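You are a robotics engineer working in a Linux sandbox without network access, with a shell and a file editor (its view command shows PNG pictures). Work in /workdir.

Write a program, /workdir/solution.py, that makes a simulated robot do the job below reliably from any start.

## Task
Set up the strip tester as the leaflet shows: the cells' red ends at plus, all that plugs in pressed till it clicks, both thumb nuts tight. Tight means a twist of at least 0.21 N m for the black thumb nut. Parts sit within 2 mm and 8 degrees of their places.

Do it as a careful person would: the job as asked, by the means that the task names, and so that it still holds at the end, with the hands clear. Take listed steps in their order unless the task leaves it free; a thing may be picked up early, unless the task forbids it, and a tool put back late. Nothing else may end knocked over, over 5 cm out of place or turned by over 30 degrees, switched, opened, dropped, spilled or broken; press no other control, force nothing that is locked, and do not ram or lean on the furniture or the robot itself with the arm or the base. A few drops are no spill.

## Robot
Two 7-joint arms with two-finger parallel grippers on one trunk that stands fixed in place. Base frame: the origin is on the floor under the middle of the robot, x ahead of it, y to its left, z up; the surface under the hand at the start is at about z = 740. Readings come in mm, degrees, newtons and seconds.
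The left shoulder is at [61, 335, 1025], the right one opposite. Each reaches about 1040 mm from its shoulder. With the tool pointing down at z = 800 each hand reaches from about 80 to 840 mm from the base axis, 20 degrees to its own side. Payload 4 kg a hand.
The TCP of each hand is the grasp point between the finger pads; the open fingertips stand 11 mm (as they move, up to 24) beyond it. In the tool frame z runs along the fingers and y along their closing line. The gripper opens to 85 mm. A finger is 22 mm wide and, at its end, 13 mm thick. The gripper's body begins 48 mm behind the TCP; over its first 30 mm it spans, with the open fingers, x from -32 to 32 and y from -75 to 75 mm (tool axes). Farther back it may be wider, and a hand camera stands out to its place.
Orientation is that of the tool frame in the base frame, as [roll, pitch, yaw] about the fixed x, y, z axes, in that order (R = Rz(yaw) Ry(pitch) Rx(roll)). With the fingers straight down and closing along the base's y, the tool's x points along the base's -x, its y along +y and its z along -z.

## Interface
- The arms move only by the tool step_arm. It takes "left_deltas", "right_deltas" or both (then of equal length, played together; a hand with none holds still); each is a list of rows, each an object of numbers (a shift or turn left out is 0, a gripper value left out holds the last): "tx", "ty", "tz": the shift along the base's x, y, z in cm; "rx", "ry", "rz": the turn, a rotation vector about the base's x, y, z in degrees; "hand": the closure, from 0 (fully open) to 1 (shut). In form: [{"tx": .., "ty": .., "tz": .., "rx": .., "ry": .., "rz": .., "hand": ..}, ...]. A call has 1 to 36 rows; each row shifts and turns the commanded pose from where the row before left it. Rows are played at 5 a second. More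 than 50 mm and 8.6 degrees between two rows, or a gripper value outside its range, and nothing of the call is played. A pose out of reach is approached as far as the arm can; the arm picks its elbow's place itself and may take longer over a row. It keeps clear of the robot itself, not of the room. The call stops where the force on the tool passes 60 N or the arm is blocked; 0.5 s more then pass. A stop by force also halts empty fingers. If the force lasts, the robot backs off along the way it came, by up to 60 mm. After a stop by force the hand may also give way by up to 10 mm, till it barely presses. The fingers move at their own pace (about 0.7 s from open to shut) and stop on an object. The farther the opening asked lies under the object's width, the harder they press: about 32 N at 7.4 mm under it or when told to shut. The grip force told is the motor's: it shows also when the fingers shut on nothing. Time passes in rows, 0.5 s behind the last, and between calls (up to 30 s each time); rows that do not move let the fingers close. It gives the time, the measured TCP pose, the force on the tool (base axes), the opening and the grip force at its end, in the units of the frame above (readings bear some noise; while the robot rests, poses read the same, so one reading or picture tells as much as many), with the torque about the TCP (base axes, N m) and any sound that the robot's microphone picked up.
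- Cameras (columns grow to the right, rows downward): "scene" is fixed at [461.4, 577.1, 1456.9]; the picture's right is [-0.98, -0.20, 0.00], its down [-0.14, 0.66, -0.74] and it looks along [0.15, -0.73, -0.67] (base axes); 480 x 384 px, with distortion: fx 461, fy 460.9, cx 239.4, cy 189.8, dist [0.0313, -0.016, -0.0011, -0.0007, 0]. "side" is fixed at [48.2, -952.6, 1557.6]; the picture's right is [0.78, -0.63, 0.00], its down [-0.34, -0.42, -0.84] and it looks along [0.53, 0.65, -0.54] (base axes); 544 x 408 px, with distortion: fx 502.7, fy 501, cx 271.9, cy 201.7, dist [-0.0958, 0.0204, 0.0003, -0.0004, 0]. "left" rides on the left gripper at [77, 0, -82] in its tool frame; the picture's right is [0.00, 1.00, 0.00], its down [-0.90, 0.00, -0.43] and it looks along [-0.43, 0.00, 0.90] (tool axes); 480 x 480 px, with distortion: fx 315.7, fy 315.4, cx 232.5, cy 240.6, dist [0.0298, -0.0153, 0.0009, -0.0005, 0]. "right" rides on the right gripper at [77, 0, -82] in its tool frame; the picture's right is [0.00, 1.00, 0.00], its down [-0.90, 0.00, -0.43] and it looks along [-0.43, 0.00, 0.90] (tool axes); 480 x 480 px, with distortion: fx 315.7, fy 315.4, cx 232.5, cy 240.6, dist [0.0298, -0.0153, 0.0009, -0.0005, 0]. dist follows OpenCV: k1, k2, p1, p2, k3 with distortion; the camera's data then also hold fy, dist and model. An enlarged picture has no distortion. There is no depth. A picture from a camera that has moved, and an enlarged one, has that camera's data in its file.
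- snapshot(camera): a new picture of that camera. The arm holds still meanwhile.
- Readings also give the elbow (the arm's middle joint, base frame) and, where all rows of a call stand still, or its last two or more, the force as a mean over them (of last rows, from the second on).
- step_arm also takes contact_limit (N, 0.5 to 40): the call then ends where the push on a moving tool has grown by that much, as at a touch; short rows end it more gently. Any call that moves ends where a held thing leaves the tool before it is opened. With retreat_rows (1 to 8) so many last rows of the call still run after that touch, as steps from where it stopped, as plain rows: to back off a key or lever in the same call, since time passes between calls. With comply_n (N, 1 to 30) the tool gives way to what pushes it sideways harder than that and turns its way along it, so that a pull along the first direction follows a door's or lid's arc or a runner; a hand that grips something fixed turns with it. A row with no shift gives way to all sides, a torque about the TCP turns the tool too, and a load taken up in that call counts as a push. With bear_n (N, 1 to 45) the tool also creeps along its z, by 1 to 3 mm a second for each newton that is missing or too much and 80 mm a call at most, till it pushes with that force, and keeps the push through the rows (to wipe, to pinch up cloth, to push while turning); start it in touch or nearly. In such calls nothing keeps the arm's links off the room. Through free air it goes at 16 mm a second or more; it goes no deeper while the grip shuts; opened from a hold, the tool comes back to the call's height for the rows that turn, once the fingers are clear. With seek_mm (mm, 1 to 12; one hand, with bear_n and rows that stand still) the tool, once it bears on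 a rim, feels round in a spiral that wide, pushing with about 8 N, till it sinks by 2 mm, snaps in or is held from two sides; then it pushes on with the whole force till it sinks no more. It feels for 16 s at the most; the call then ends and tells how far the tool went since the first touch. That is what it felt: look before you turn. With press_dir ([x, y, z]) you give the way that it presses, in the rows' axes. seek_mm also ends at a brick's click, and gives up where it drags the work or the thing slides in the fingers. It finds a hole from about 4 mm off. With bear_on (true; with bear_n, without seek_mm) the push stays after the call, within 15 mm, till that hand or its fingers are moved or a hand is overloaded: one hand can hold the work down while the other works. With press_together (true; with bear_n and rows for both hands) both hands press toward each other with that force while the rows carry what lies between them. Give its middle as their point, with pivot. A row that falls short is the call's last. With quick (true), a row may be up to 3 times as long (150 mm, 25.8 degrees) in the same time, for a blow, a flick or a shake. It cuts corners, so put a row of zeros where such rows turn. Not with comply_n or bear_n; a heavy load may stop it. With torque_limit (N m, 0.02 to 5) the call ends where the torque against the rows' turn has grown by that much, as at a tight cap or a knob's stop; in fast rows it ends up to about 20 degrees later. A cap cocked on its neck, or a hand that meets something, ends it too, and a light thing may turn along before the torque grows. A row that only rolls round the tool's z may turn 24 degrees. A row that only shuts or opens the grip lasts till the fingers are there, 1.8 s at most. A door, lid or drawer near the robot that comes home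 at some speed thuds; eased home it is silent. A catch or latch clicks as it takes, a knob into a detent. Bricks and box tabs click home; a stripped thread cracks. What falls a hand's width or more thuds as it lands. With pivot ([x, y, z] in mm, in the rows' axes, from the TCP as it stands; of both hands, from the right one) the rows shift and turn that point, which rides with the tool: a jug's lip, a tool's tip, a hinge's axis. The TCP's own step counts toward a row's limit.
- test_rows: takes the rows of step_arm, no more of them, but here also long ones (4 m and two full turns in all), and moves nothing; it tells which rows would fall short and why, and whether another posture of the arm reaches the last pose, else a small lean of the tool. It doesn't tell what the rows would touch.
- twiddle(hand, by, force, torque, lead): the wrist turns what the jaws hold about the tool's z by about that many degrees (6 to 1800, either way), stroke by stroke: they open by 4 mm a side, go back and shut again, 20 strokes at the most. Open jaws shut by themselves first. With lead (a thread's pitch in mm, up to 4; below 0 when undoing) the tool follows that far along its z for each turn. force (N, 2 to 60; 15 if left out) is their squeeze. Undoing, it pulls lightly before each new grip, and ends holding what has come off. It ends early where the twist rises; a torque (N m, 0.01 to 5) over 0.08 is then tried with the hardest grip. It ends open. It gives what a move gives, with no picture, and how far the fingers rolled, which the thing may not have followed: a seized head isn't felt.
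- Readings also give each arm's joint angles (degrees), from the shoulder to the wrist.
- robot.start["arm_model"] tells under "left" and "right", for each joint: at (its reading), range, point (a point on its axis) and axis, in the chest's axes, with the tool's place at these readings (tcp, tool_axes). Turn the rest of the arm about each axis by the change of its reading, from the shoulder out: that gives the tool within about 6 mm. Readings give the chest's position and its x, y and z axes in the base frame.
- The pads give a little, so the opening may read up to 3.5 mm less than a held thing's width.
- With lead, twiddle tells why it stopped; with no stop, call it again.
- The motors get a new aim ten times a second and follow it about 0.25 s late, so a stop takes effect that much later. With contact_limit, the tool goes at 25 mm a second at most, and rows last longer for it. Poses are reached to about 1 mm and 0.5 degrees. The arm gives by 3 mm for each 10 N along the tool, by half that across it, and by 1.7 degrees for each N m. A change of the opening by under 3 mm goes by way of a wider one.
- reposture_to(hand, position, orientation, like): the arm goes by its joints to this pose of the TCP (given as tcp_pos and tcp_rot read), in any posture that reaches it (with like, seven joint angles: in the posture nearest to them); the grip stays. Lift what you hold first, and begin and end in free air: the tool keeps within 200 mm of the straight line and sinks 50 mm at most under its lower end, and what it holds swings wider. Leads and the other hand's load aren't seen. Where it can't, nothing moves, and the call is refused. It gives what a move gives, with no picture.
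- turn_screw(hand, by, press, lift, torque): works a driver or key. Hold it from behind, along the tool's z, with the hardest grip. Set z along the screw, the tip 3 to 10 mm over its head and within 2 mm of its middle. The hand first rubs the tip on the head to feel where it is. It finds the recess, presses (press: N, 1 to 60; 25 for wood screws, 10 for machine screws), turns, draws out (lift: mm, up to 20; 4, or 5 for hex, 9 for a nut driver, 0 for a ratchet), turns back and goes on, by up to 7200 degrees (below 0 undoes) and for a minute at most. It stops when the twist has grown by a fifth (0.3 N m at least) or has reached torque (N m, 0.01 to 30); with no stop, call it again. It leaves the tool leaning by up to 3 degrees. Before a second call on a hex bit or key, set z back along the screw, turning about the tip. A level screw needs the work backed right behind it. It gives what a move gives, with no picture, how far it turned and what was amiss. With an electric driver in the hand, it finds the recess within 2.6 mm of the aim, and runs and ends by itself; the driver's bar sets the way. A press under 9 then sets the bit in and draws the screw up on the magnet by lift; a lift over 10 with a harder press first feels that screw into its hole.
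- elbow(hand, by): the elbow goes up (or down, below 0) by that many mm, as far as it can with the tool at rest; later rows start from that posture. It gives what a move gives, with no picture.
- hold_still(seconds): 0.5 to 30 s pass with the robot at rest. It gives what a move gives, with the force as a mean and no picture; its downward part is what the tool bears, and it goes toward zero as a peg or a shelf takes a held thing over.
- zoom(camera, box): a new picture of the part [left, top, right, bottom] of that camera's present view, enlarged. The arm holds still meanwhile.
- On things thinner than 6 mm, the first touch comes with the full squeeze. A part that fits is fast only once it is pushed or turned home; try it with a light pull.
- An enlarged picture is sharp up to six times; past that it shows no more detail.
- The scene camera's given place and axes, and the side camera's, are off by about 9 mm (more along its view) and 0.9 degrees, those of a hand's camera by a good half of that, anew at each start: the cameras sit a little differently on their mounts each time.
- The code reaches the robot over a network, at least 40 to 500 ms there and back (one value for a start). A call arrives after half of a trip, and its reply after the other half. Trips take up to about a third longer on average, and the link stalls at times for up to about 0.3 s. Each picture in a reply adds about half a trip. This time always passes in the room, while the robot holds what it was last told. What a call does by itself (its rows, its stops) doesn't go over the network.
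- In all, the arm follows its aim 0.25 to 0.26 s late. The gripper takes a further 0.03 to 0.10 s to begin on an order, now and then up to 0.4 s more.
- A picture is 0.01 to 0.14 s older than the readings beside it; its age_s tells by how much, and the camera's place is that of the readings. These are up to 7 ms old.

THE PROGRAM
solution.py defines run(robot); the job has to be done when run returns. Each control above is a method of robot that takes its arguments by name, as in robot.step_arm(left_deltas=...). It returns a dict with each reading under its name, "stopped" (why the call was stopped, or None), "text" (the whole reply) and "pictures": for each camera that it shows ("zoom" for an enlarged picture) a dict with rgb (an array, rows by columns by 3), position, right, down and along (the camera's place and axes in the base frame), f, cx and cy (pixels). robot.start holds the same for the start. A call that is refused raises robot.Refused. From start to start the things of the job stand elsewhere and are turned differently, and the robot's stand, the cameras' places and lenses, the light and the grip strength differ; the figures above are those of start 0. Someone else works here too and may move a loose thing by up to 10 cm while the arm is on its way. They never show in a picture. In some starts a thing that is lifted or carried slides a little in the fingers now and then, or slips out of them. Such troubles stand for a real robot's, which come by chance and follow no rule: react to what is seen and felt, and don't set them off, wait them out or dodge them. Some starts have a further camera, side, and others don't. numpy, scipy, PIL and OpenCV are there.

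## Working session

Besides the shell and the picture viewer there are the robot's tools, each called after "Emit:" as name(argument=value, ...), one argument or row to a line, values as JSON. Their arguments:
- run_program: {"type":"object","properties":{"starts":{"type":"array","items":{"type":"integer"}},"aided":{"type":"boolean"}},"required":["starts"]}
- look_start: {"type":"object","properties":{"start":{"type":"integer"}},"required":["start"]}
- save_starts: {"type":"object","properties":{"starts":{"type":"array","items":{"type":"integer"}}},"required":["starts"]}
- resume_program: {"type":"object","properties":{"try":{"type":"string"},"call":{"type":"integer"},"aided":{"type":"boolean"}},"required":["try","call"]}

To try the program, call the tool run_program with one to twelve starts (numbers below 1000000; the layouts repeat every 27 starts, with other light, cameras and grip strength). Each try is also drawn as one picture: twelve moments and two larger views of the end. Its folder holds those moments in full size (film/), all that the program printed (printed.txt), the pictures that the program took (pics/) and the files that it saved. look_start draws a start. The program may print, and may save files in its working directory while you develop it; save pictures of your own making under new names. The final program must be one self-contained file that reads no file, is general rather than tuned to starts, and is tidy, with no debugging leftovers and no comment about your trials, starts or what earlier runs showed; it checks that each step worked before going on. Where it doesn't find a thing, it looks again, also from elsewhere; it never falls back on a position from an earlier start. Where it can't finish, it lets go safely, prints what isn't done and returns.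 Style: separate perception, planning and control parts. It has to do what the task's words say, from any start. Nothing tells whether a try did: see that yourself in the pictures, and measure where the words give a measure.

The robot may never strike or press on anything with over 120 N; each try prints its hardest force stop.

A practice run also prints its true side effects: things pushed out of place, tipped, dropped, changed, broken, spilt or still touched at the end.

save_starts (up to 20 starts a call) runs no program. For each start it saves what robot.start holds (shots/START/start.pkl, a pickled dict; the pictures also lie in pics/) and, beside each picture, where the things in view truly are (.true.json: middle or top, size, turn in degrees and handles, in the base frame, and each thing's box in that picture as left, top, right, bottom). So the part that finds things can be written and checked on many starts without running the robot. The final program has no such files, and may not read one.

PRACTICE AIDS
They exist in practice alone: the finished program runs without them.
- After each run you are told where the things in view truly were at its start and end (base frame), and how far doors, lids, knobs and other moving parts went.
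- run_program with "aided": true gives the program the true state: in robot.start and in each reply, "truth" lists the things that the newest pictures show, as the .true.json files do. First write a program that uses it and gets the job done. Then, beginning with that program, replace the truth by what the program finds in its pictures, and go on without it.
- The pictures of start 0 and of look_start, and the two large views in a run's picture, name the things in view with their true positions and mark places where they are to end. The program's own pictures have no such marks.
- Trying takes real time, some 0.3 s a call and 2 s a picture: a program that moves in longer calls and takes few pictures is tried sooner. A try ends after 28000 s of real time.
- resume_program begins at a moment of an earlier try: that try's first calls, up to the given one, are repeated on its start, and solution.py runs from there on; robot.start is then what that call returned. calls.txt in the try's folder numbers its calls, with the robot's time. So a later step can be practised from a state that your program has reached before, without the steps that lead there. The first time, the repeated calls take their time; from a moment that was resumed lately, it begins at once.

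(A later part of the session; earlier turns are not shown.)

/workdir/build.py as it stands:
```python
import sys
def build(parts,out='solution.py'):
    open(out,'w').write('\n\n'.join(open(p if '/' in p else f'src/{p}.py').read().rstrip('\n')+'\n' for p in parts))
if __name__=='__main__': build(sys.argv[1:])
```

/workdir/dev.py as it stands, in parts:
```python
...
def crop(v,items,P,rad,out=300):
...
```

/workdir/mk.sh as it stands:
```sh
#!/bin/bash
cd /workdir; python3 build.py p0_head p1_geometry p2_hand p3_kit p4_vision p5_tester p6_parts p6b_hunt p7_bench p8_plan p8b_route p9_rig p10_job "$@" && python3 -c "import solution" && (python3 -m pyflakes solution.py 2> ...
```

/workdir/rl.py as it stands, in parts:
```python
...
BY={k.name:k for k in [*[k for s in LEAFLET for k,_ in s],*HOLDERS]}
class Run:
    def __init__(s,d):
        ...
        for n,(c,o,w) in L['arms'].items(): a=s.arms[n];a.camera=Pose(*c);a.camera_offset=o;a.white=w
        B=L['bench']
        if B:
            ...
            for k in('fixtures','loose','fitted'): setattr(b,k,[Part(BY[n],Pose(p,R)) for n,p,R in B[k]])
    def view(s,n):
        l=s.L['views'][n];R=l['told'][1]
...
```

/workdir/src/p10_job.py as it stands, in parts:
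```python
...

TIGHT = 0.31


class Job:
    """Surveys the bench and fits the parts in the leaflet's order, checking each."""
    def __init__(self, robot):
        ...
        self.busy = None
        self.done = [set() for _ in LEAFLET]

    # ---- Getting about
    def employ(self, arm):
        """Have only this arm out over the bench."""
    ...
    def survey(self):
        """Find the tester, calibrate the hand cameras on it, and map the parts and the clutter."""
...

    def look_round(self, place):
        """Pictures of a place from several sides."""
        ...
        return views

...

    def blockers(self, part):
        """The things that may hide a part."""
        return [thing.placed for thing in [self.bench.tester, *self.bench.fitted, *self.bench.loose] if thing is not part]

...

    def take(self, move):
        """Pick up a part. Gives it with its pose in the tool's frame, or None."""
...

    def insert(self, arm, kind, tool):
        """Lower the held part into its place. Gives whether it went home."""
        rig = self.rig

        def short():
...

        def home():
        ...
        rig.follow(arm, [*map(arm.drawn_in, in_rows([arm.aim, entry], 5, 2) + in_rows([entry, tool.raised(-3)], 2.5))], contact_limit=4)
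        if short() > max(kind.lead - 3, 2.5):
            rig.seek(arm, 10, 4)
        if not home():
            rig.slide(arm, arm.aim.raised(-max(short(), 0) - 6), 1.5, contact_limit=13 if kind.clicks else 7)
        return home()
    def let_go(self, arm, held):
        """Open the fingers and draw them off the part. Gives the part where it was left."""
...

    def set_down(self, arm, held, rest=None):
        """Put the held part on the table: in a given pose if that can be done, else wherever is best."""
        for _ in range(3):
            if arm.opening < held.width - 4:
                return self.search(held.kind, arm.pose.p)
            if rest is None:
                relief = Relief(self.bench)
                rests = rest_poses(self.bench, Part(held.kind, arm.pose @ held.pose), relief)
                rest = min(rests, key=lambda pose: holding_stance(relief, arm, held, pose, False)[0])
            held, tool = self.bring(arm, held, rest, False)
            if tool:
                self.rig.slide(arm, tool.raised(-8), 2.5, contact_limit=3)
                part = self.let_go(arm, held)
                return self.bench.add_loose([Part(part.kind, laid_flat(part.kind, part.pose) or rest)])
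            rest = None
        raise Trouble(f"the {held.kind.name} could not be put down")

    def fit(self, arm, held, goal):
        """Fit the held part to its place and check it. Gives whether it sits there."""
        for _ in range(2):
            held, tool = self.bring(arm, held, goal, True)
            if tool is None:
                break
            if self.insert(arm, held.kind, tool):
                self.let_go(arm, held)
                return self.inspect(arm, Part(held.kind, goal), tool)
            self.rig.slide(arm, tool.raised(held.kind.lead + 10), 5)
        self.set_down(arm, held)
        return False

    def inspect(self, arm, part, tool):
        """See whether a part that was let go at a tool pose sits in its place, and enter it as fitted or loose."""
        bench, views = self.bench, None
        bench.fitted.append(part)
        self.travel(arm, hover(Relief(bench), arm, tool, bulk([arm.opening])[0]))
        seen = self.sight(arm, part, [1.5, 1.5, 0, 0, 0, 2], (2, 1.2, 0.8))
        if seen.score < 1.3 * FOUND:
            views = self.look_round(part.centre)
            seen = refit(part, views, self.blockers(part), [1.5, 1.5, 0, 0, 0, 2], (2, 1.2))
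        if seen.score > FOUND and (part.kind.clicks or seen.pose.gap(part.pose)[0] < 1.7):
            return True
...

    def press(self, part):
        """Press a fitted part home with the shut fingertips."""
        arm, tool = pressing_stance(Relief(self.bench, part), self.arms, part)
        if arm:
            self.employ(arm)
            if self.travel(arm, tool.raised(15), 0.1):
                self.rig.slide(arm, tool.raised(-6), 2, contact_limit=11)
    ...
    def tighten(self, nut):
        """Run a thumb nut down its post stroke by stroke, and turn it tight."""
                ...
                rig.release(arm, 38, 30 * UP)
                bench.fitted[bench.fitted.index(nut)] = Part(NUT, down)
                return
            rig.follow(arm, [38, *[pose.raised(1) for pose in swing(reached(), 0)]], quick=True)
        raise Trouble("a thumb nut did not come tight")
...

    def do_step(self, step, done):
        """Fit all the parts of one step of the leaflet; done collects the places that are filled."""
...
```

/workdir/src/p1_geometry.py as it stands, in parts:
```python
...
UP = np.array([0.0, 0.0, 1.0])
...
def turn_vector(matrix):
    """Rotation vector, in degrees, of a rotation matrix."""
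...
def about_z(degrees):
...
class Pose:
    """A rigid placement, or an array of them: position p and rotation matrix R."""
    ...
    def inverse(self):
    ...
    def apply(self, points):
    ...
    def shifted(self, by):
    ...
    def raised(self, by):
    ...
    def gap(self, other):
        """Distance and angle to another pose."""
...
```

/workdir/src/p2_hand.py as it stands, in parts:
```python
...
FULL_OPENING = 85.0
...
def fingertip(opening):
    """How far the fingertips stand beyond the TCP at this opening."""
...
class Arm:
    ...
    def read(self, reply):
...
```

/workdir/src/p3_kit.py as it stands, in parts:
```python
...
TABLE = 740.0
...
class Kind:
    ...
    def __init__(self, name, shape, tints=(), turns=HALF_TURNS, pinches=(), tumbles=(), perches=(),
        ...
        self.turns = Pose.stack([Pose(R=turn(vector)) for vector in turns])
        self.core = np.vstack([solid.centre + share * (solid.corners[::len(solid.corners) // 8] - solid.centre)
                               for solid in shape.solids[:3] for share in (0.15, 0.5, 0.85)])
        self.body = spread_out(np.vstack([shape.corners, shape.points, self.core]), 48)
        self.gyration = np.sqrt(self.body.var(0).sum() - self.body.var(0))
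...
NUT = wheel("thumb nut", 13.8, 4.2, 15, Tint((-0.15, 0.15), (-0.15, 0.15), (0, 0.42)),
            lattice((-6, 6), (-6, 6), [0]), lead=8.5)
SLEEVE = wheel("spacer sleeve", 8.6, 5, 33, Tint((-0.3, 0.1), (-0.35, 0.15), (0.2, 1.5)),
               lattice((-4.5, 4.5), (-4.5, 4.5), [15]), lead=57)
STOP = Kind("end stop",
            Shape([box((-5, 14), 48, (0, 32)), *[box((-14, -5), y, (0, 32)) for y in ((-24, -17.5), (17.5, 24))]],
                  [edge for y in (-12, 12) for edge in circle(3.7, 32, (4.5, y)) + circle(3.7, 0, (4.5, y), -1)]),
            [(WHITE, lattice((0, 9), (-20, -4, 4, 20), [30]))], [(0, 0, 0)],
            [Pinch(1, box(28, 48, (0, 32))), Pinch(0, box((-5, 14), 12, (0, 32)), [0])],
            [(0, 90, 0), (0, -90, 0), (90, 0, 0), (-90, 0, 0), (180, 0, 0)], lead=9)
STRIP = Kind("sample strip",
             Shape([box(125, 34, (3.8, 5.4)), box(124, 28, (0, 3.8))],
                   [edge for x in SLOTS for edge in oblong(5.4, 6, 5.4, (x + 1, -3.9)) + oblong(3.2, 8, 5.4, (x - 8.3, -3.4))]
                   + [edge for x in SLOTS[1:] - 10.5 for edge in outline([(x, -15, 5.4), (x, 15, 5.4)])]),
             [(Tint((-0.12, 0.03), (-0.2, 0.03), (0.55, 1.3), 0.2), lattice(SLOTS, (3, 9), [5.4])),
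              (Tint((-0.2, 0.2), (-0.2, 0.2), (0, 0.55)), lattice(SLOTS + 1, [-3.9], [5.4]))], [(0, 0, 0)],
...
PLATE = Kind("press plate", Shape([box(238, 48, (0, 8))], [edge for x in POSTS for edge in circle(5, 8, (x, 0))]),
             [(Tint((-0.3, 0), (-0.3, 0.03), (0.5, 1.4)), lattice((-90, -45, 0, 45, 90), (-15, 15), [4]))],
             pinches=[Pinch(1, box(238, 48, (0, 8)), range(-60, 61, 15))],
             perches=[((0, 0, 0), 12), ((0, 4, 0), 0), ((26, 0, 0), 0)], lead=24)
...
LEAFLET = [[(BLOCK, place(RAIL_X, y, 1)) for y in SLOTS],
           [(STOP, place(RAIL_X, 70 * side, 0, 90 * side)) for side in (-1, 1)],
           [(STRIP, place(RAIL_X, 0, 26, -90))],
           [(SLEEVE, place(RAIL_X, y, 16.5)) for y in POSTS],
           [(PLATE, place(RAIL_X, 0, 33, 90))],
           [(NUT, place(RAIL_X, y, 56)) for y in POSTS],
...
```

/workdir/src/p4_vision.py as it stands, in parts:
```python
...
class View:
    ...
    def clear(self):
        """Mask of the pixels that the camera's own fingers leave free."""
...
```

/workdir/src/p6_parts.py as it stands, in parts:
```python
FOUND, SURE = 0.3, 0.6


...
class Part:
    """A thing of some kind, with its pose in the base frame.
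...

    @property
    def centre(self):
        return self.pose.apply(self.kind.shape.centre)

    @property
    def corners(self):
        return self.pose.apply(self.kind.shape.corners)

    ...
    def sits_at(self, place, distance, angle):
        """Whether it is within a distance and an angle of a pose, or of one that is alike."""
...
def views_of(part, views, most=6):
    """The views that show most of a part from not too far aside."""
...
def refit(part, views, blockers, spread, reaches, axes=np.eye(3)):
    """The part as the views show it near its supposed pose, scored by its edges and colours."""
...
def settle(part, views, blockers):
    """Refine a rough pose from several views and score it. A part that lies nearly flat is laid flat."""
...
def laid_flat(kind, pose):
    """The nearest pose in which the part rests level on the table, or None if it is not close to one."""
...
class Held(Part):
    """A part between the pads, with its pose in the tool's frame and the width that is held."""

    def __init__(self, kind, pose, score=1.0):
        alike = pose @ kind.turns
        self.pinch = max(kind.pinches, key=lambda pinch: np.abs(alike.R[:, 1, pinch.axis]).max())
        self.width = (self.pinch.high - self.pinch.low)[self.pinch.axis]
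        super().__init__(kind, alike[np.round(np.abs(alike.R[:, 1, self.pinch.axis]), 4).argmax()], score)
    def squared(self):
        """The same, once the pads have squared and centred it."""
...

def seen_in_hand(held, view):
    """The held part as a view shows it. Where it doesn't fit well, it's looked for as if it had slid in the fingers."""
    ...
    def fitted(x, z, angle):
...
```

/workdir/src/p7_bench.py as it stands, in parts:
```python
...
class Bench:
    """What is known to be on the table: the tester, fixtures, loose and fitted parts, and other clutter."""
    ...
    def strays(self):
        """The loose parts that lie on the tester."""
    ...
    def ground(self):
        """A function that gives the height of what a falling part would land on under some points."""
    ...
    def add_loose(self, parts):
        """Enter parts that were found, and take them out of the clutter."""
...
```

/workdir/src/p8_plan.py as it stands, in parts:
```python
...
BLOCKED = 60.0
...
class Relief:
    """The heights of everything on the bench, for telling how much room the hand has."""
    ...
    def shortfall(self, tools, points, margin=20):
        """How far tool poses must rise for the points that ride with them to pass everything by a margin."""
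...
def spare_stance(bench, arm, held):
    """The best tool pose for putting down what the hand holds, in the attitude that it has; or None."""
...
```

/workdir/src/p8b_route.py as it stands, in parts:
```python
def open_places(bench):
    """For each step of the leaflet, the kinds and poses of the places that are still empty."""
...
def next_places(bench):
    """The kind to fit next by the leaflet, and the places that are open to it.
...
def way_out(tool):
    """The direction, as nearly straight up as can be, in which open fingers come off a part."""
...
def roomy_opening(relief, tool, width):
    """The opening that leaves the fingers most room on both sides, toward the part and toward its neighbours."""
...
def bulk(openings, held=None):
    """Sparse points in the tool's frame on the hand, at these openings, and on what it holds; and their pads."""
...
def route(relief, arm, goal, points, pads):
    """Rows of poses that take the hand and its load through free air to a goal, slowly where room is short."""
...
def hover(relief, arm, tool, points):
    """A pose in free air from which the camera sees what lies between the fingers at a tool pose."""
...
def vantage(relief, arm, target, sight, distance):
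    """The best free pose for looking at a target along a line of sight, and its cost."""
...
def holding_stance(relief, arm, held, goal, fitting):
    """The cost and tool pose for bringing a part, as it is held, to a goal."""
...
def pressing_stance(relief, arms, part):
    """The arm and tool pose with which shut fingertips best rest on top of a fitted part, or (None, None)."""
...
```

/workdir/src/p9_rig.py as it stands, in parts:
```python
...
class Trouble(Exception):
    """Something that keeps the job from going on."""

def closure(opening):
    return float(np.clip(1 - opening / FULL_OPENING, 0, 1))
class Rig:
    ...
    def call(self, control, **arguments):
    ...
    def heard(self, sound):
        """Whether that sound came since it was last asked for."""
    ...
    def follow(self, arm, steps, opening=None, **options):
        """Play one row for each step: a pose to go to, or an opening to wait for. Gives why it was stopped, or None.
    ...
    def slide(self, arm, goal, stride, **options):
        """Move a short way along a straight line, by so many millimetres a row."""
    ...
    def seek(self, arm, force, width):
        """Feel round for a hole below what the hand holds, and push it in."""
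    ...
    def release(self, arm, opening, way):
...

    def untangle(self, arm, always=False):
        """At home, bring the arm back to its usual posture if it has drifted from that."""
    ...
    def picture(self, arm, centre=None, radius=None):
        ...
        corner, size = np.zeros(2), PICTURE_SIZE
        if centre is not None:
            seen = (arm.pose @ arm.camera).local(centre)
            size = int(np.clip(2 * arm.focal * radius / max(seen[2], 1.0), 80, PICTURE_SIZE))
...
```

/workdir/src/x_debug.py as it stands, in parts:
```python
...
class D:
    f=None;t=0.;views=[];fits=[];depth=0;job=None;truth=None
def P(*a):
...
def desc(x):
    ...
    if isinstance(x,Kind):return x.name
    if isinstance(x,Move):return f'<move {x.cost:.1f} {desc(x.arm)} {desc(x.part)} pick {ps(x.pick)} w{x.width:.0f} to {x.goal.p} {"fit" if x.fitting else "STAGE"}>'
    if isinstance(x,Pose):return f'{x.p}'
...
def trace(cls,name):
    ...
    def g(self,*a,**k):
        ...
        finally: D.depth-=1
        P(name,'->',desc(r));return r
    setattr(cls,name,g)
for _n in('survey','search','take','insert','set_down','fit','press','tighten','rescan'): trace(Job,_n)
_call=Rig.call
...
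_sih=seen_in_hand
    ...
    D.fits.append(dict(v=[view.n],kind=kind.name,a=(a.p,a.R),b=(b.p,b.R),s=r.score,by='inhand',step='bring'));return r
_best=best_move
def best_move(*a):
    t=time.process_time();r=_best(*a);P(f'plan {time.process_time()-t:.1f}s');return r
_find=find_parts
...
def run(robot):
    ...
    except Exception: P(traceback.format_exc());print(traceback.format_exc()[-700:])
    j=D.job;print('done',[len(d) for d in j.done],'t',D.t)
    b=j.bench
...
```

View /workdir/v/a.png

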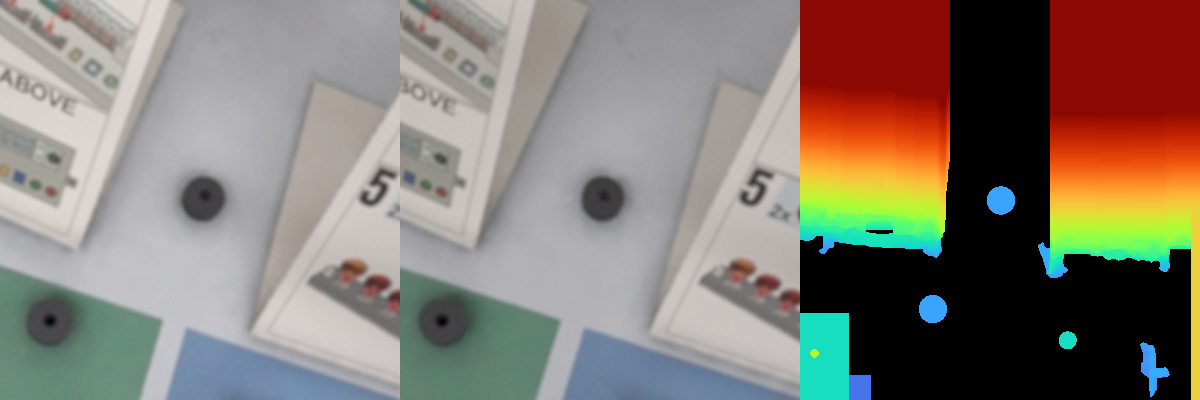

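```bash
cd /workdir && python3 - <<'E'
s=open('src/p3_kit.py').read()
old=s[s.index("        self.core = np.vstack("):s.index("        self.body =")]
s=s.replace(old,'''        main = shape.solids[0]
        self.core = np.vstack([main.centre + share * (main.corners[::len(main.corners) // 8] - main.centre) for share in (0.15, 0.5, 0.85)])
''')
open('src/p3_kit.py','w').write(s)

s=open('src/p9_rig.py').read()
s=s.replace('''def closure(''','''class Lost(Exception):
    """The part that was held has left the fingers."""


def closure(''')
s=s.replace('''    def untangle(''','''    def still_holds(self, arm, held):
        """Whether the fingers hold a part as they did. Raises Lost where they are empty."""
        if abs(arm.opening - held.width) > 3.5:
            self.follow(arm, [0, 0])
        if arm.opening < 2.5:
            raise Lost
        return abs(arm.opening - held.width) <= 3.5

    def untangle(''')
open('src/p9_rig.py','w').write(s)

s=open('src/p10_job.py').read()
s=s.replace("        self.done = [set() for _ in LEAFLET]\n","        self.shaken = False\n")
old=s[s.index("    def look_round("):s.index("    def blockers(")]
s=s.replace(old,'''    def look_round(self, target, radius=None):
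        """Pictures of a point from several sides: whole views, or enlarged to a radius about it."""
        relief, views = Relief(self.bench), []
        arm = min(self.arms, key=lambda arm: vantage(relief, arm, target, -UP, 300)[1] + (arm is not self.busy))
        self.employ(arm)
        for sight in [(0.1, 0.35, -1), (0.45, 0, -1), (0.1, -0.35, -1), (-0.2, 0, -1)]:
            pose, cost = vantage(relief, arm, target, sight, 300)
            if np.isfinite(cost):
                self.travel(arm, pose, FULL_OPENING, relief=relief)
                views.append(self.rig.picture(arm, target, radius))
        return views

    def examine(self, part, reach=12):
        """Look closely for a loose part within reach of where it's thought to be. Gives whether it was found and entered."""
        bench, views = self.bench, self.look_round(part.centre, part.kind.shape.radius + reach + 6)
        found = likeliest(part.kind, views, part.centre, reach, bench.ground(), bench.solid, [part.pose])
        if found and found[0].score > SURE:
            found[0].examined = True
            bench.add_loose(found[:1])
            return True
        return False

    def verify(self, part):
        """Whether close pictures from several sides show a part sitting at its place on the tester."""
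        views = self.look_round(part.centre, part.kind.shape.radius + 12)
        seen = refit(part, views, self.blockers(part), [1.5, 1.5, 1.5, 2, 2, 2], (2, 1.2, 0.8))
        return seen.score > 0.85 * SURE and seen.sits_at(part.pose, 3.5 if part.kind.clicks else 1.9, 5)

    def search(self, kind, near):
        """Look for the missing parts of a kind: at the open places near a point, round that point, then all over the table."""
        bench = self.bench
        for other, place in next(filter(None, open_places(bench))):
            part = Part(kind, place)
            if other is kind and bench.missing[kind] and np.linalg.norm((place.p - near)[:2]) < 35 and self.verify(part):
                part.slack = kind.clicks or kind is NUT
                bench.fitted.append(part)
        spots = [bench.tester.pose.apply([x, y, 0]) for x in (-160, 60) for y in (-330, -110, 110, 330)]
        for spot in [near] + sorted(spots, key=lambda spot: np.linalg.norm(spot - near)):
            if bench.missing[kind]:
                self.scan(kind, np.r_[spot[:2], TABLE + 20])

    def scan(self, kind, spot):
        """Look round a spot: forget the loose parts that are gone from there, and enter the missing ones of a kind."""
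        bench, views = self.bench, self.look_round(spot)
        for part in list(bench.loose):
            if np.linalg.norm((part.centre - spot)[:2]) < 110 and len(views_of(part, views)) > 2:
                if settle(part, views, self.blockers(part)).score < 0.7 * FOUND:
                    bench.loose.remove(part)
        for sought in bench.missing:
            found = likeliest(sought, views, spot, 160, bench.ground(), bench.solid)
            for part in found[:2]:
                if bench.missing[sought] and part.score > 0.75 * found[0].score:
                    self.examine(part)

''')
s=s.replace("for thing in [self.bench.tester, *self.bench.fitted, *self.bench.loose] if thing","for thing in self.bench.solid if thing")
old=s[s.index("    def take(self, move):"):s.index("    def insert(")]
s=s.replace(old,'''    def approach(self, move, opening):
        """Bring the open fingers just over a part, by a close look at it. Gives the part as seen and the pick, or None."""
        arm, part, bench = move.arm, move.part, self.bench
        relief, points = Relief(bench), bulk([opening])[0]
        self.employ(arm)
        if not self.travel(arm, hover(relief, arm, move.pick, points), opening, relief=relief):
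            return None
        seen = self.sight(arm, part, [3, 3, 0, 0, 0, 6], (3, 2, 1.2, 0.8))
        if seen.score < PLAIN and not part.examined:
            bench.loose.remove(part)
            if seen.score < 0.7 * FOUND or not self.examine(seen):
                self.search(part.kind, part.centre)
            return None
        if seen.score < SURE:
            seen = part
        distance, angle = seen.pose.gap(part.pose)
        pick = seen.pose @ part.pose.inverse() @ move.pick
        bench.loose[bench.loose.index(part)], seen.examined = seen, part.examined
        rise = np.clip(relief.shortfall(pick, points, 7) + 8, 25, 70)
        if distance < 3 and angle < 4 and self.travel(arm, pick.shifted(rise * way_out(pick)), relief=relief):
            return seen, pick
        return None

    def take(self, move):
        """Pick up a part. Gives it with its pose in the tool's frame, or None."""
        arm, rig = move.arm, self.rig
        opening = roomy_opening(Relief(self.bench, move.part), move.pick, move.width)
        part, pick = self.approach(move, opening) or (None, None)
        if not part:
            return None
        self.bench.loose.remove(part)
        start = arm.aim
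        rig.slide(arm, pick, 5, contact_limit=5)
        if arm.pose.gap(pick)[0] < 3:
            rig.follow(arm, [0])
            held = Held(part.kind, arm.pose.inverse() @ part.pose, part.score, None if move.goal else arm.opening)
            if arm.opening > 2.5 and abs(arm.opening - held.width) < 3:
                stuck = rig.slide(arm, arm.aim.raised(6), 3, contact_limit=12) or rig.slide(arm, arm.aim.raised(22), 9)
                if rig.still_holds(arm, held) and not stuck or arm.pose.p[2] > pick.p[2] + 20:
                    return held
        rig.release(arm, opening, start.p - arm.aim.p)
        for either in self.arms:
            either.shunned += [pick, pick @ Pose(R=about_z(180))]
        if not self.examine(part, 25):
            self.search(part.kind, part.centre)
        return None

    def bring(self, arm, held, goal, fitting):
        """Carry a part to just over a goal and see how it sits in the fingers.

        Gives the part as held and the tool pose that puts it at the goal; that is None if it can't be done.
        """
        kind, relief, held = held.kind, Relief(self.bench), held.squared()
        snug = Relief(self.bench, sleeved=[goal]) if fitting and kind is SLEEVE else relief
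        for _ in range(2):
            cost, tool = holding_stance(snug, arm, held, goal, fitting)
            if not self.rig.still_holds(arm, held) or cost > 2 * BLOCKED:
                return held, None
            cargo = held.pose.apply(kind.shape.points)
            above = tool.raised(max(kind.lead * fitting + 8, relief.shortfall(tool, cargo, 5) + 4))
            arrived = self.travel(arm, above, held=held, relief=relief)
            if not (self.rig.still_holds(arm, held) and arrived):
                return held, None
            seen = seen_in_hand(held, self.rig.picture(arm, arm.pose.apply(held.centre), max(kind.shape.radius + 12, 30)))
            if seen.score < FOUND:
                return Held(kind, held.pose, seen.score), tool
            distance, angle = seen.pose.gap(held.pose)
            tool, held = tool @ held.pose @ seen.pose.inverse(), seen
            if distance < 3 and angle < 4:
                break
        return held, tool

''')
s=s.replace('''    def insert(self, arm, kind, tool):
        """Lower the held part into its place. Gives whether it went home."""
        rig = self.rig
''','''    def insert(self, arm, held, tool):
        """Lower the held part into its place. Gives whether it went home."""
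        rig, kind = self.rig, held.kind
''')
s=s.replace('''        if short() > max(kind.lead - 3, 2.5):
            rig.seek(arm, 10, 4)
        if not home():
''','''        if rig.still_holds(arm, held) and short() > max(kind.lead - 3, 2.5):
            rig.seek(arm, 10, 4)
        if rig.still_holds(arm, held) and not home():
''')
old=s[s.index("    def set_down("):s.index("    def press(")]
s=s.replace(old,'''    def set_down(self, arm, held, rest=None):
        """Put the held part on the table: in a given pose if that can be done, else on any free spot as it is held."""
        tool = None
        if rest:
            held, tool = self.bring(arm, held, rest, False)
        for _ in range(3):
            if tool is None:
                tool = spare_stance(self.bench, arm, held)
                tool = tool if tool and self.travel(arm, tool.raised(20), held=held) else None
                self.rig.still_holds(arm, held)
        if tool is None:
            raise Trouble(f"the {held.kind.name} could not be put down")
        self.rig.slide(arm, tool.raised(-12), 2.5, contact_limit=3)
        part = self.let_go(arm, Held(held.kind, held.pose, held.score, arm.opening))
        flat = laid_flat(part.kind, part.pose)
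        if flat and rest:
            self.bench.add_loose([Part(part.kind, flat)])
        elif not self.examine(part, 35):
            self.search(part.kind, part.centre)

    def fit(self, arm, held, goal):
        """Fit the held part to its place and check it. Where it doesn't go home, put it down."""
        for _ in range(2):
            held, tool = self.bring(arm, held, goal, True)
            if tool is None:
                break
            if self.insert(arm, held, tool):
                self.let_go(arm, held)
                part = Part(held.kind, goal)
                part.slack = part.kind is NUT
                return self.inspect(arm, part, tool)
            self.rig.slide(arm, tool.raised(held.kind.lead + 10), 5)
        self.set_down(arm, held)

    def inspect(self, arm, part, tool):
        """See whether a part that was let go at a tool pose sits in its place. If so, enter it as fitted; else find it."""
        bench = self.bench
        bench.fitted.append(part)
        self.travel(arm, hover(Relief(bench), arm, tool, bulk([arm.opening])[0]))
        seen = self.sight(arm, part, [1.5, 1.5, 0, 0, 0, 2], (2, 1.2, 0.8))
        if not (seen.score > SURE and seen.sits_at(part.pose, 1.7, 4) or self.verify(part)):
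            bench.fitted.remove(part)
            self.search(part.kind, part.centre)

''')
s=s.replace('''        arm, tool = pressing_stance(Relief(self.bench, part), self.arms, part)
        if arm:
''','''        arm, tool = pressing_stance(Relief(self.bench, part), self.arms, part)
        part.slack = False
        if arm:
''')
s=s.replace('''                bench.fitted[bench.fitted.index(nut)] = Part(NUT, down)
                return
''','''                bench.fitted.remove(nut)
                return self.inspect(arm, Part(NUT, down), arm.pose.raised(-30))
''')
old=s[s.index("    def do_step("):]
s=s.replace(old,'''    def carry_out(self, move):
        """Make a move. Where the part is lost on the way, find it again."""
        arm, kind = move.arm, move.part.kind
        try:
            held = self.take(move)
            if held:
                (self.fit if move.fitting else self.set_down)(arm, held, move.goal)
        except Lost:
            self.shaken = True
            self.rig.slide(arm, arm.aim.raised(30), 10)
            self.search(kind, arm.pose.p + fingertip(0) * arm.pose.R[:, 2])
        if self.rig.heard("pop"):
            for part in self.bench.fitted:
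                part.slack |= part.kind.clicks and np.linalg.norm(part.centre - (move.goal or move.pick).p) < 60

    def audit(self):
        """After a fall, check the fitted parts that nothing holds down yet."""
        fitted, self.shaken = self.bench.fitted, False
        if not any(part.kind is PLATE for part in fitted):
            for part in [part for part in fitted if part.kind in (STOP, STRIP)]:
                if not self.verify(part):
                    fitted.remove(part)
                    self.search(part.kind, part.centre)

    def advance(self):
        """Do what comes next: make a fitted part fast, clear the tester of a stray part, or fit the leaflet's next part."""
        bench = self.bench
        for part in bench.fitted:
            if part.slack and not bench.strays:
                return self.tighten(part) if part.kind is NUT else self.press(part)
        parts = bench.strays[:1]
        if parts:
            kind, self.shaken = parts[0].kind, True
            goals = [place for step in open_places(bench) for other, place in step if other is kind]
        elif self.shaken:
            return self.audit()
        else:
            kind, goals = next_places(bench)
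            parts = [part for part in bench.loose if part.kind is kind]
        if not parts:
            self.search(kind, bench.tester.centre)
            if bench.missing[kind] and not any(part.kind is kind for part in bench.loose):
                raise Trouble(f"a {kind.name} was not found")
            return None
        move = best_move(bench, self.arms, parts, goals, self.busy, not bench.strays)
        if move is None:
            raise Trouble(f"no way to fit a {kind.name} was found")
        return self.carry_out(move)

    def undone(self):
        """What is still to do, in words."""
        if not self.bench:
            return ["everything"]
        return ([f"fit a {kind.name}" for step in open_places(self.bench) for kind, _ in step]
                + [f"make a {part.kind.name} fast" for part in self.bench.fitted if part.slack])

    def do(self):
        """Do the job, for as long as it gets on."""
        self.survey()
        most = tries = 0
        while self.undone():
            if len(self.bench.fitted) > most:
                most, tries = len(self.bench.fitted), 0
                for arm in self.arms:
                    arm.shunned.clear()
            tries += 1
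            if tries > PATIENCE:
                raise Trouble("the tries led nowhere")
            self.advance()

    def finish(self):
        """Lay down what the hand may still hold, and take it clear of the bench."""
        arm = self.busy
        if arm:
            if arm.squeeze > 5 and arm.opening > 2.5:
                self.rig.slide(arm, arm.aim.raised(TABLE - arm.aim.p[2]), 5, contact_limit=3)
                self.rig.release(arm, arm.opening + 12, 40 * UP)
            self.travel(arm, arm.home)


def run(robot):
    job = Job(robot)
    try:
        job.do()
    except (Trouble, robot.Refused) as trouble:
        print(f"Stopped: {trouble}. Not done: {', '.join(job.undone())}.")
    job.finish()
''')
s=s.replace("TIGHT = 0.31\n","TIGHT = 0.31\nPATIENCE = 16\n")
open('src/p10_job.py','w').write(s)

s=open('src/p9_rig.py').read()
s=s.replace("        if centre is not None:\n","        if radius:\n")
open('src/p9_rig.py','w').write(s)

s=open('src/p7_bench.py').read()
s=s.replace('''    @property
    def missing(self):''','''    @property
    def solid(self):
        """The things whose shapes are known well."""
        return [self.tester, *self.fitted, *self.loose]

    @property
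    def missing(self):''')
open('src/p7_bench.py','w').write(s)

s=open('src/p6_parts.py').read()
s=s.replace("FOUND, SURE = 0.3, 0.6\n","# Scores from which a part may be there, from which close views settle it, and from which one view does.\nFOUND, SURE, PLAIN = 0.3, 0.57, 0.7\n")
s=s.replace('''    """A part between the pads, with its pose in the tool's frame and the width that is held."""

    def __init__(self, kind, pose, score=1.0):''','''    """A part between the pads, with its pose in the tool's frame and the width that is held, by default that of two faces."""

    def __init__(self, kind, pose, score=1.0, width=None):''')
s=s.replace("self.width = (self.pinch.high","self.width = width or (self.pinch.high")
open('src/p6_parts.py','w').write(s)

s=open('src/x_debug.py').read()
s=s.replace("for _n in('survey','search','take','insert','set_down','fit','press','tighten','rescan')","for _n in('survey','search','take','insert','set_down','fit','press','tighten','scan','examine','verify','audit')")
s=s.replace('''        P(name,'->',desc(r));return r''','''        if r is not None or name=='take':P(name,'->',desc(r))
        return r''')
s=s.replace("to {x.goal.p} {\"fit\" if x.fitting else \"STAGE\"}>'","to {x.goal and x.goal.p} {\"fit\" if x.fitting else \"STAGE\"}>'")
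old=s[s.index("def seen_in_hand("):s.index("_best=best_move")]
s=s.replace(old,'''def seen_in_hand(held,view):
    r=_sih(held,view);a,b=view.tool@held.pose,view.tool@r.pose;kind=held.kind
    P('~ inhand',kind.name,f'v{view.n} s{r.score:.2f}',f'{r.centre-held.centre}{turn_vector(r.pose.R@held.pose.R.T)}')
    D.fits.append(dict(v=[view.n],kind=kind.name,a=(a.p,a.R),b=(b.p,b.R),s=r.score,by='inhand',step='bring'));return r
def snap(b): return dict(T=(b.tester.pose.p,b.tester.pose.R),clutter=cv2.imencode('.png',b.clutter.astype('u2'))[1],extent=b.extent,**{k:[(p.kind.name,p.pose.p,p.pose.R) for p in getattr(b,k)] for k in('fixtures','loose','fitted')})
_lik=likeliest
def likeliest(kind,views,centre,reach,ground,known,guesses=()):
    t=time.process_time();r=_lik(kind,views,centre,reach,ground,known,guesses);P(f'hunt#{len(D.hunts)} v{views[0].n if views else -1}+{len(views)} r{reach} {time.process_time()-t:.0f}s',*map(desc,r[:3]))
    D.hunts.append(dict(kind=kind.name,v=[v.n for v in views],centre=centre,reach=reach,bench=snap(D.job.bench),guesses=[(g.p,g.R) for g in guesses],found=[(p.pose.p,p.pose.R,p.score) for p in r]));return r
''')
s=s.replace("f=None;t=0.;","f=None;t=0.;hunts=[];plans=[];")
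s=s.replace("r=_best(*a);P(f'plan {time.process_time()-t:.1f}s');return r","r=_best(*a);P(f'plan#{len(D.plans)} {time.process_time()-t:.1f}s');D.plans.append(dict(bench=snap(a[0]),kind=a[2][0].kind.name,goals=[(g.p,g.R) for g in a[3]]));return r")
old=s[s.index("    j=D.job;print('done'"):]
s=s.replace(old,'''    j=D.job;b=j.bench;print('fitted',b and len(b.fitted),'t',D.t,'drops',getattr(D,'drops',0))
    pickle.dump(dict(views=D.views,fits=D.fits,hunts=D.hunts,plans=D.plans,arms={a.name:((a.camera.p,a.camera.R),a.camera_offset,a.white) for a in j.arms},bench=b and snap(b)),open('log.pkl','wb'))
''')
open('src/x_debug.py','w').write(s)
E
cat > src/x_drop.py <<'E'
# practice harness: let parts fall from the hand in mid-carry
D.drops=0;D.dropped=set();D.rng=np.random.default_rng(int(time.time()*1000)%100000)
DROP_P={'probe block':.2,'end stop':.6,'sample strip':.9,'spacer sleeve':.5,'press plate':.9,'thumb nut':.5,'cell':.5,'fuse':.6,'relay':.6,'green lamp':.5,'red lamp':.5}
_travel=Job.travel
def travel(self,arm,goal,opening=None,held=None,relief=None):
    key=len(self.bench.fitted)
    if held and key not in D.dropped and np.linalg.norm(goal.p-arm.pose.p)>60:
        D.dropped.add(key)
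        if D.rng.random()<DROP_P[held.kind.name]:
            rows=route(relief or Relief(self.bench),arm,goal,*bulk([arm.opening],held));k=int(len(rows)*D.rng.uniform(.3,.92));aim=arm.aim;R=[]
            for i,p in enumerate(rows[:k+3]):
                R.append(dict(zip(("tx","ty","tz","rx","ry","rz"),map(float,[*(p.p-aim.p)/10,*turn_vector(p.R@aim.R.T)]))));aim=p
                if i==k:R[-1]['hand']=closure(held.width+14)
            for f in range(0,len(R),36): self.rig.call('step_arm',**{arm.name+'_deltas':R[f:f+36]})
            arm.settle(None);P('DROP',held.kind.name,'row',k,'of',len(rows),rows[k].p);D.drops+=1
            self.rig.follow(arm,[arm.aim.raised(20),0]);return False
    return _travel(self,arm,goal,opening,held,relief)
Job.travel=travel
E
cat > ev.sh <<'E'
#!/bin/bash
# ev.sh START t0 t1 [pattern]: events only
d=$(ls -d runs/*_start$1 | tail -1)
awk -v a=${2:-0} -v b=${3:-99999} '$1+0>=a && $1+0<=b' $d/log.txt | grep -E "${4:-DROP|STAGE|SEARCH|hunt|VERIFY|verify|PRESS|False|None|left the tool|Trace|Error|pop|thud}" | sed -E 's/ +/ /g; s/\[ /[/g; s/\.[0-9]( |\])/\1/g; s/probe |spacer |sample |press |thumb |end //g' | cut -c1-${5:-170}
E
chmod +x ev.sh; python3 - <<'E'
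s=open('/workdir/rl.py').read()
old=s[s.index("        B=L['bench']"):s.index("    def view(s,n):")]
s=s.replace(old,'''        if L['bench']:s.b=s.bench(L['bench'])
    def bench(s,B):
        b=Bench(Pose(*B['T']));b.clutter=cv2.imdecode(B['clutter'],-1).astype('f4');b.extent=B['extent']
        for k in('fixtures','loose','fitted'): setattr(b,k,[Part(BY[n],Pose(p,R)) for n,p,R in B[k]])
        return b
    def hunt(s,n):
        h=s.L['hunts'][n];b=s.bench(h['bench']);V=[s.view(k) for k in h['v']]
        return likeliest(BY[h['kind']],V,h['centre'],h['reach'],b.ground(),b.solid,[Pose(*g) for g in h['guesses']]),V,b
    def hunt_pics(s,n,views=(0,2),size=300):
        h=s.L['hunts'][n];k=BY[h['kind']];V=[s.view(h['v'][i]) for i in views if i<len(h['v'])]
        if not h['found']: return [cv2.resize(v.rgb[:,:,::-1],(size,size),interpolation=cv2.INTER_AREA) for v in V]
        p=Part(k,Pose(*h['found'][0][:2]));return [crop(v,[p.placed],p.centre,k.shape.radius+20,size) for v in V]
''')
open('/workdir/rl.py','w').write(s)
E
export OMP_NUM_THREADS=1 OPENBLAS_NUM_THREADS=1; ./mk.sh x_debug x_drop; grep -h "~ sight" runs/017*/log.txt runs/015*/log.txt | sed -E 's/.*sight ([a-z ]+) v[0-9]+ s([0-9.]+).*/\2 \1/' | sort -n | awk '$1<0.8' | tr '\n' ';' | sed 's/probe //g'; (timeout 280 python3 t_plan.py 0 2 > /tmp/a.txt 2>&1 & timeout 280 python3 t_plan.py 7 > /tmp/b.txt 2>&1; wait); tail -5 /tmp/a.txt /tmp/b.txt
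```

```text
0.29 block;0.37 block;0.37 block;0.45 block;0.45 block;0.46 block;0.46 block;0.47 block;0.55 green lamp;0.56 block;0.58 block;0.58 red lamp;0.60 red lamp;0.66 relay;0.67 green lamp;0.68 relay;0.69 red lamp;0.72 spacer sleeve;0.74 sample strip;0.76 green lamp;0.76 green lamp;0.76 red lamp;0.77 sample strip;0.77 spacer sleeve;0.78 relay;0.79 cell;tail: option used in invalid context -- 5
```

```bash
cd /workdir && cat /tmp/a.txt /tmp/b.txt; wc -l src/*; cat mk.sh
```

```text
layout 0 [775. -90.]: bloL5.4/30°w18 [put12 q2.0 tip4 lean41]bloR15.2/40°w30 [put11 q2.0 tip4 lean41]bloR14.0/40°w30 [put10 q2.0 tip4 lean41]bloR12.9/40°w30 [put12 q2.0 tip5 lean31]bloR14.8/30°w30 [put0 q0.1 tip0 lean0]bloL*19.8/0°w18 [put11 q2.2 tip5 lean31]bloR14.6/30°w30 [put11 q0.8 tip4 lean51]stoL15.5/50°w48 [put0 q0.1 tip0 lean10]stoL*16.2/10°w48 [put10 q0.1 tip5 lean31]stoR10.8/30°w48 [put11 q2.7 tip4 lean41]strR19.5/46°w34 sleR2.1/20°w17 [put25 q0.4 tip4 lean32]sleR9.5/30°w17 [put11 q1.1 tip4 lean41]plaR12.8/40°w48 nutR0.8/20°w28 nutR1.4/30°w28 celR3.0/10°w14 celR5.2/0°w14 fusR0.6/10°w24 relR0.9/10°w28 lamR0.7/0°w19 lamR1.0/0°w19 101 s
layout 2 [726. -40.]: bloL3.3/20°w18 bloL5.1/30°w30 bloR5.4/20°w30 bloR4.6/20°w30 bloR4.6/20°w30 [put0 q0.0 tip0 lean0]bloL*9.6/0°w30 bloR3.9/10°w30 stoL2.8/30°w48 stoL4.6/50°w48 Traceback (most recent call last):
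  File "/workdir/t_plan.py", line 20, in <module>
    gi=np.unravel_index(d.argmin(),d.shape);c,tl=stances(m.arm,kind,m.goal,gs[[gi[1]]],Relief(b),m.fitting);tip=((tl[0]@gs.poses[gi[1]].inverse())@kind.turns).tilt.min()
                                                 ~~~~~~~^^^^^^^^^^^^^^^^^^^^^^^^^^^^^^^^^^^^^^^^^^^^^^^^^^^
  File "src/p8_plan.py", line 124, in stances
    tools = (pose @ kind.turns)[:, None] @ grasps.poses[None]
             ~~~~~^~~~~~~~~~~~
TypeError: unsupported operand type(s) for @: 'NoneType' and 'Pose'
layout 7 [625.  60.]: bloL1.4/0°w30 bloL1.3/0°w30 bloL1.4/0°w30 bloL1.5/0°w30 bloL1.6/0°w30 bloL1.7/0°w30 stoL0.5/0°w48 stoL0.7/10°w48 strL2.1/0°w34 sleL0.1/0°w17 sleR1.5/0°w17 Traceback (most recent call last):
  File "/workdir/t_plan.py", line 20, in <module>
    gi=np.unravel_index(d.argmin(),d.shape);c,tl=stances(m.arm,kind,m.goal,gs[[gi[1]]],Relief(b),m.fitting);tip=((tl[0]@gs.poses[gi[1]].inverse())@kind.turns).tilt.min()
                                                 ~~~~~~~^^^^^^^^^^^^^^^^^^^^^^^^^^^^^^^^^^^^^^^^^^^^^^^^^^^
  File "src/p8_plan.py", line 124, in stances
    tools = (pose @ kind.turns)[:, None] @ grasps.poses[None]
             ~~~~~^~~~~~~~~~~~
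TypeError: unsupported operand type(s) for @: 'NoneType' and 'Pose'
    11 src/p0_head.py
   434 src/p10_job.py
   218 src/p1_geometry.py
   199 src/p2_hand.py
   186 src/p3_kit.py
   196 src/p4_vision.py
   105 src/p5_tester.py
   270 src/p6_parts.py
   146 src/p6b_hunt.py
   113 src/p7_bench.py
   296 src/p8_plan.py
   159 src/p8b_route.py
   109 src/p9_rig.py
    78 src/x_debug.py
    18 src/x_drop.py
    40 src/x_e1.py
    89 src/x_lib.py
     1 src/x_model.py
    35 src/x_survey.py
    17 src/x_t1.py
  2720 total
#!/bin/bash
cd /workdir; python3 build.py p0_head p1_geometry p2_hand p3_kit p4_vision p5_tester p6_parts p6b_hunt p7_bench p8_plan p8b_route p9_rig p10_job "$@" && python3 -c "import solution" && (python3 -m pyflakes solution.py 2>/dev/null | grep -v redefinition; true)
```

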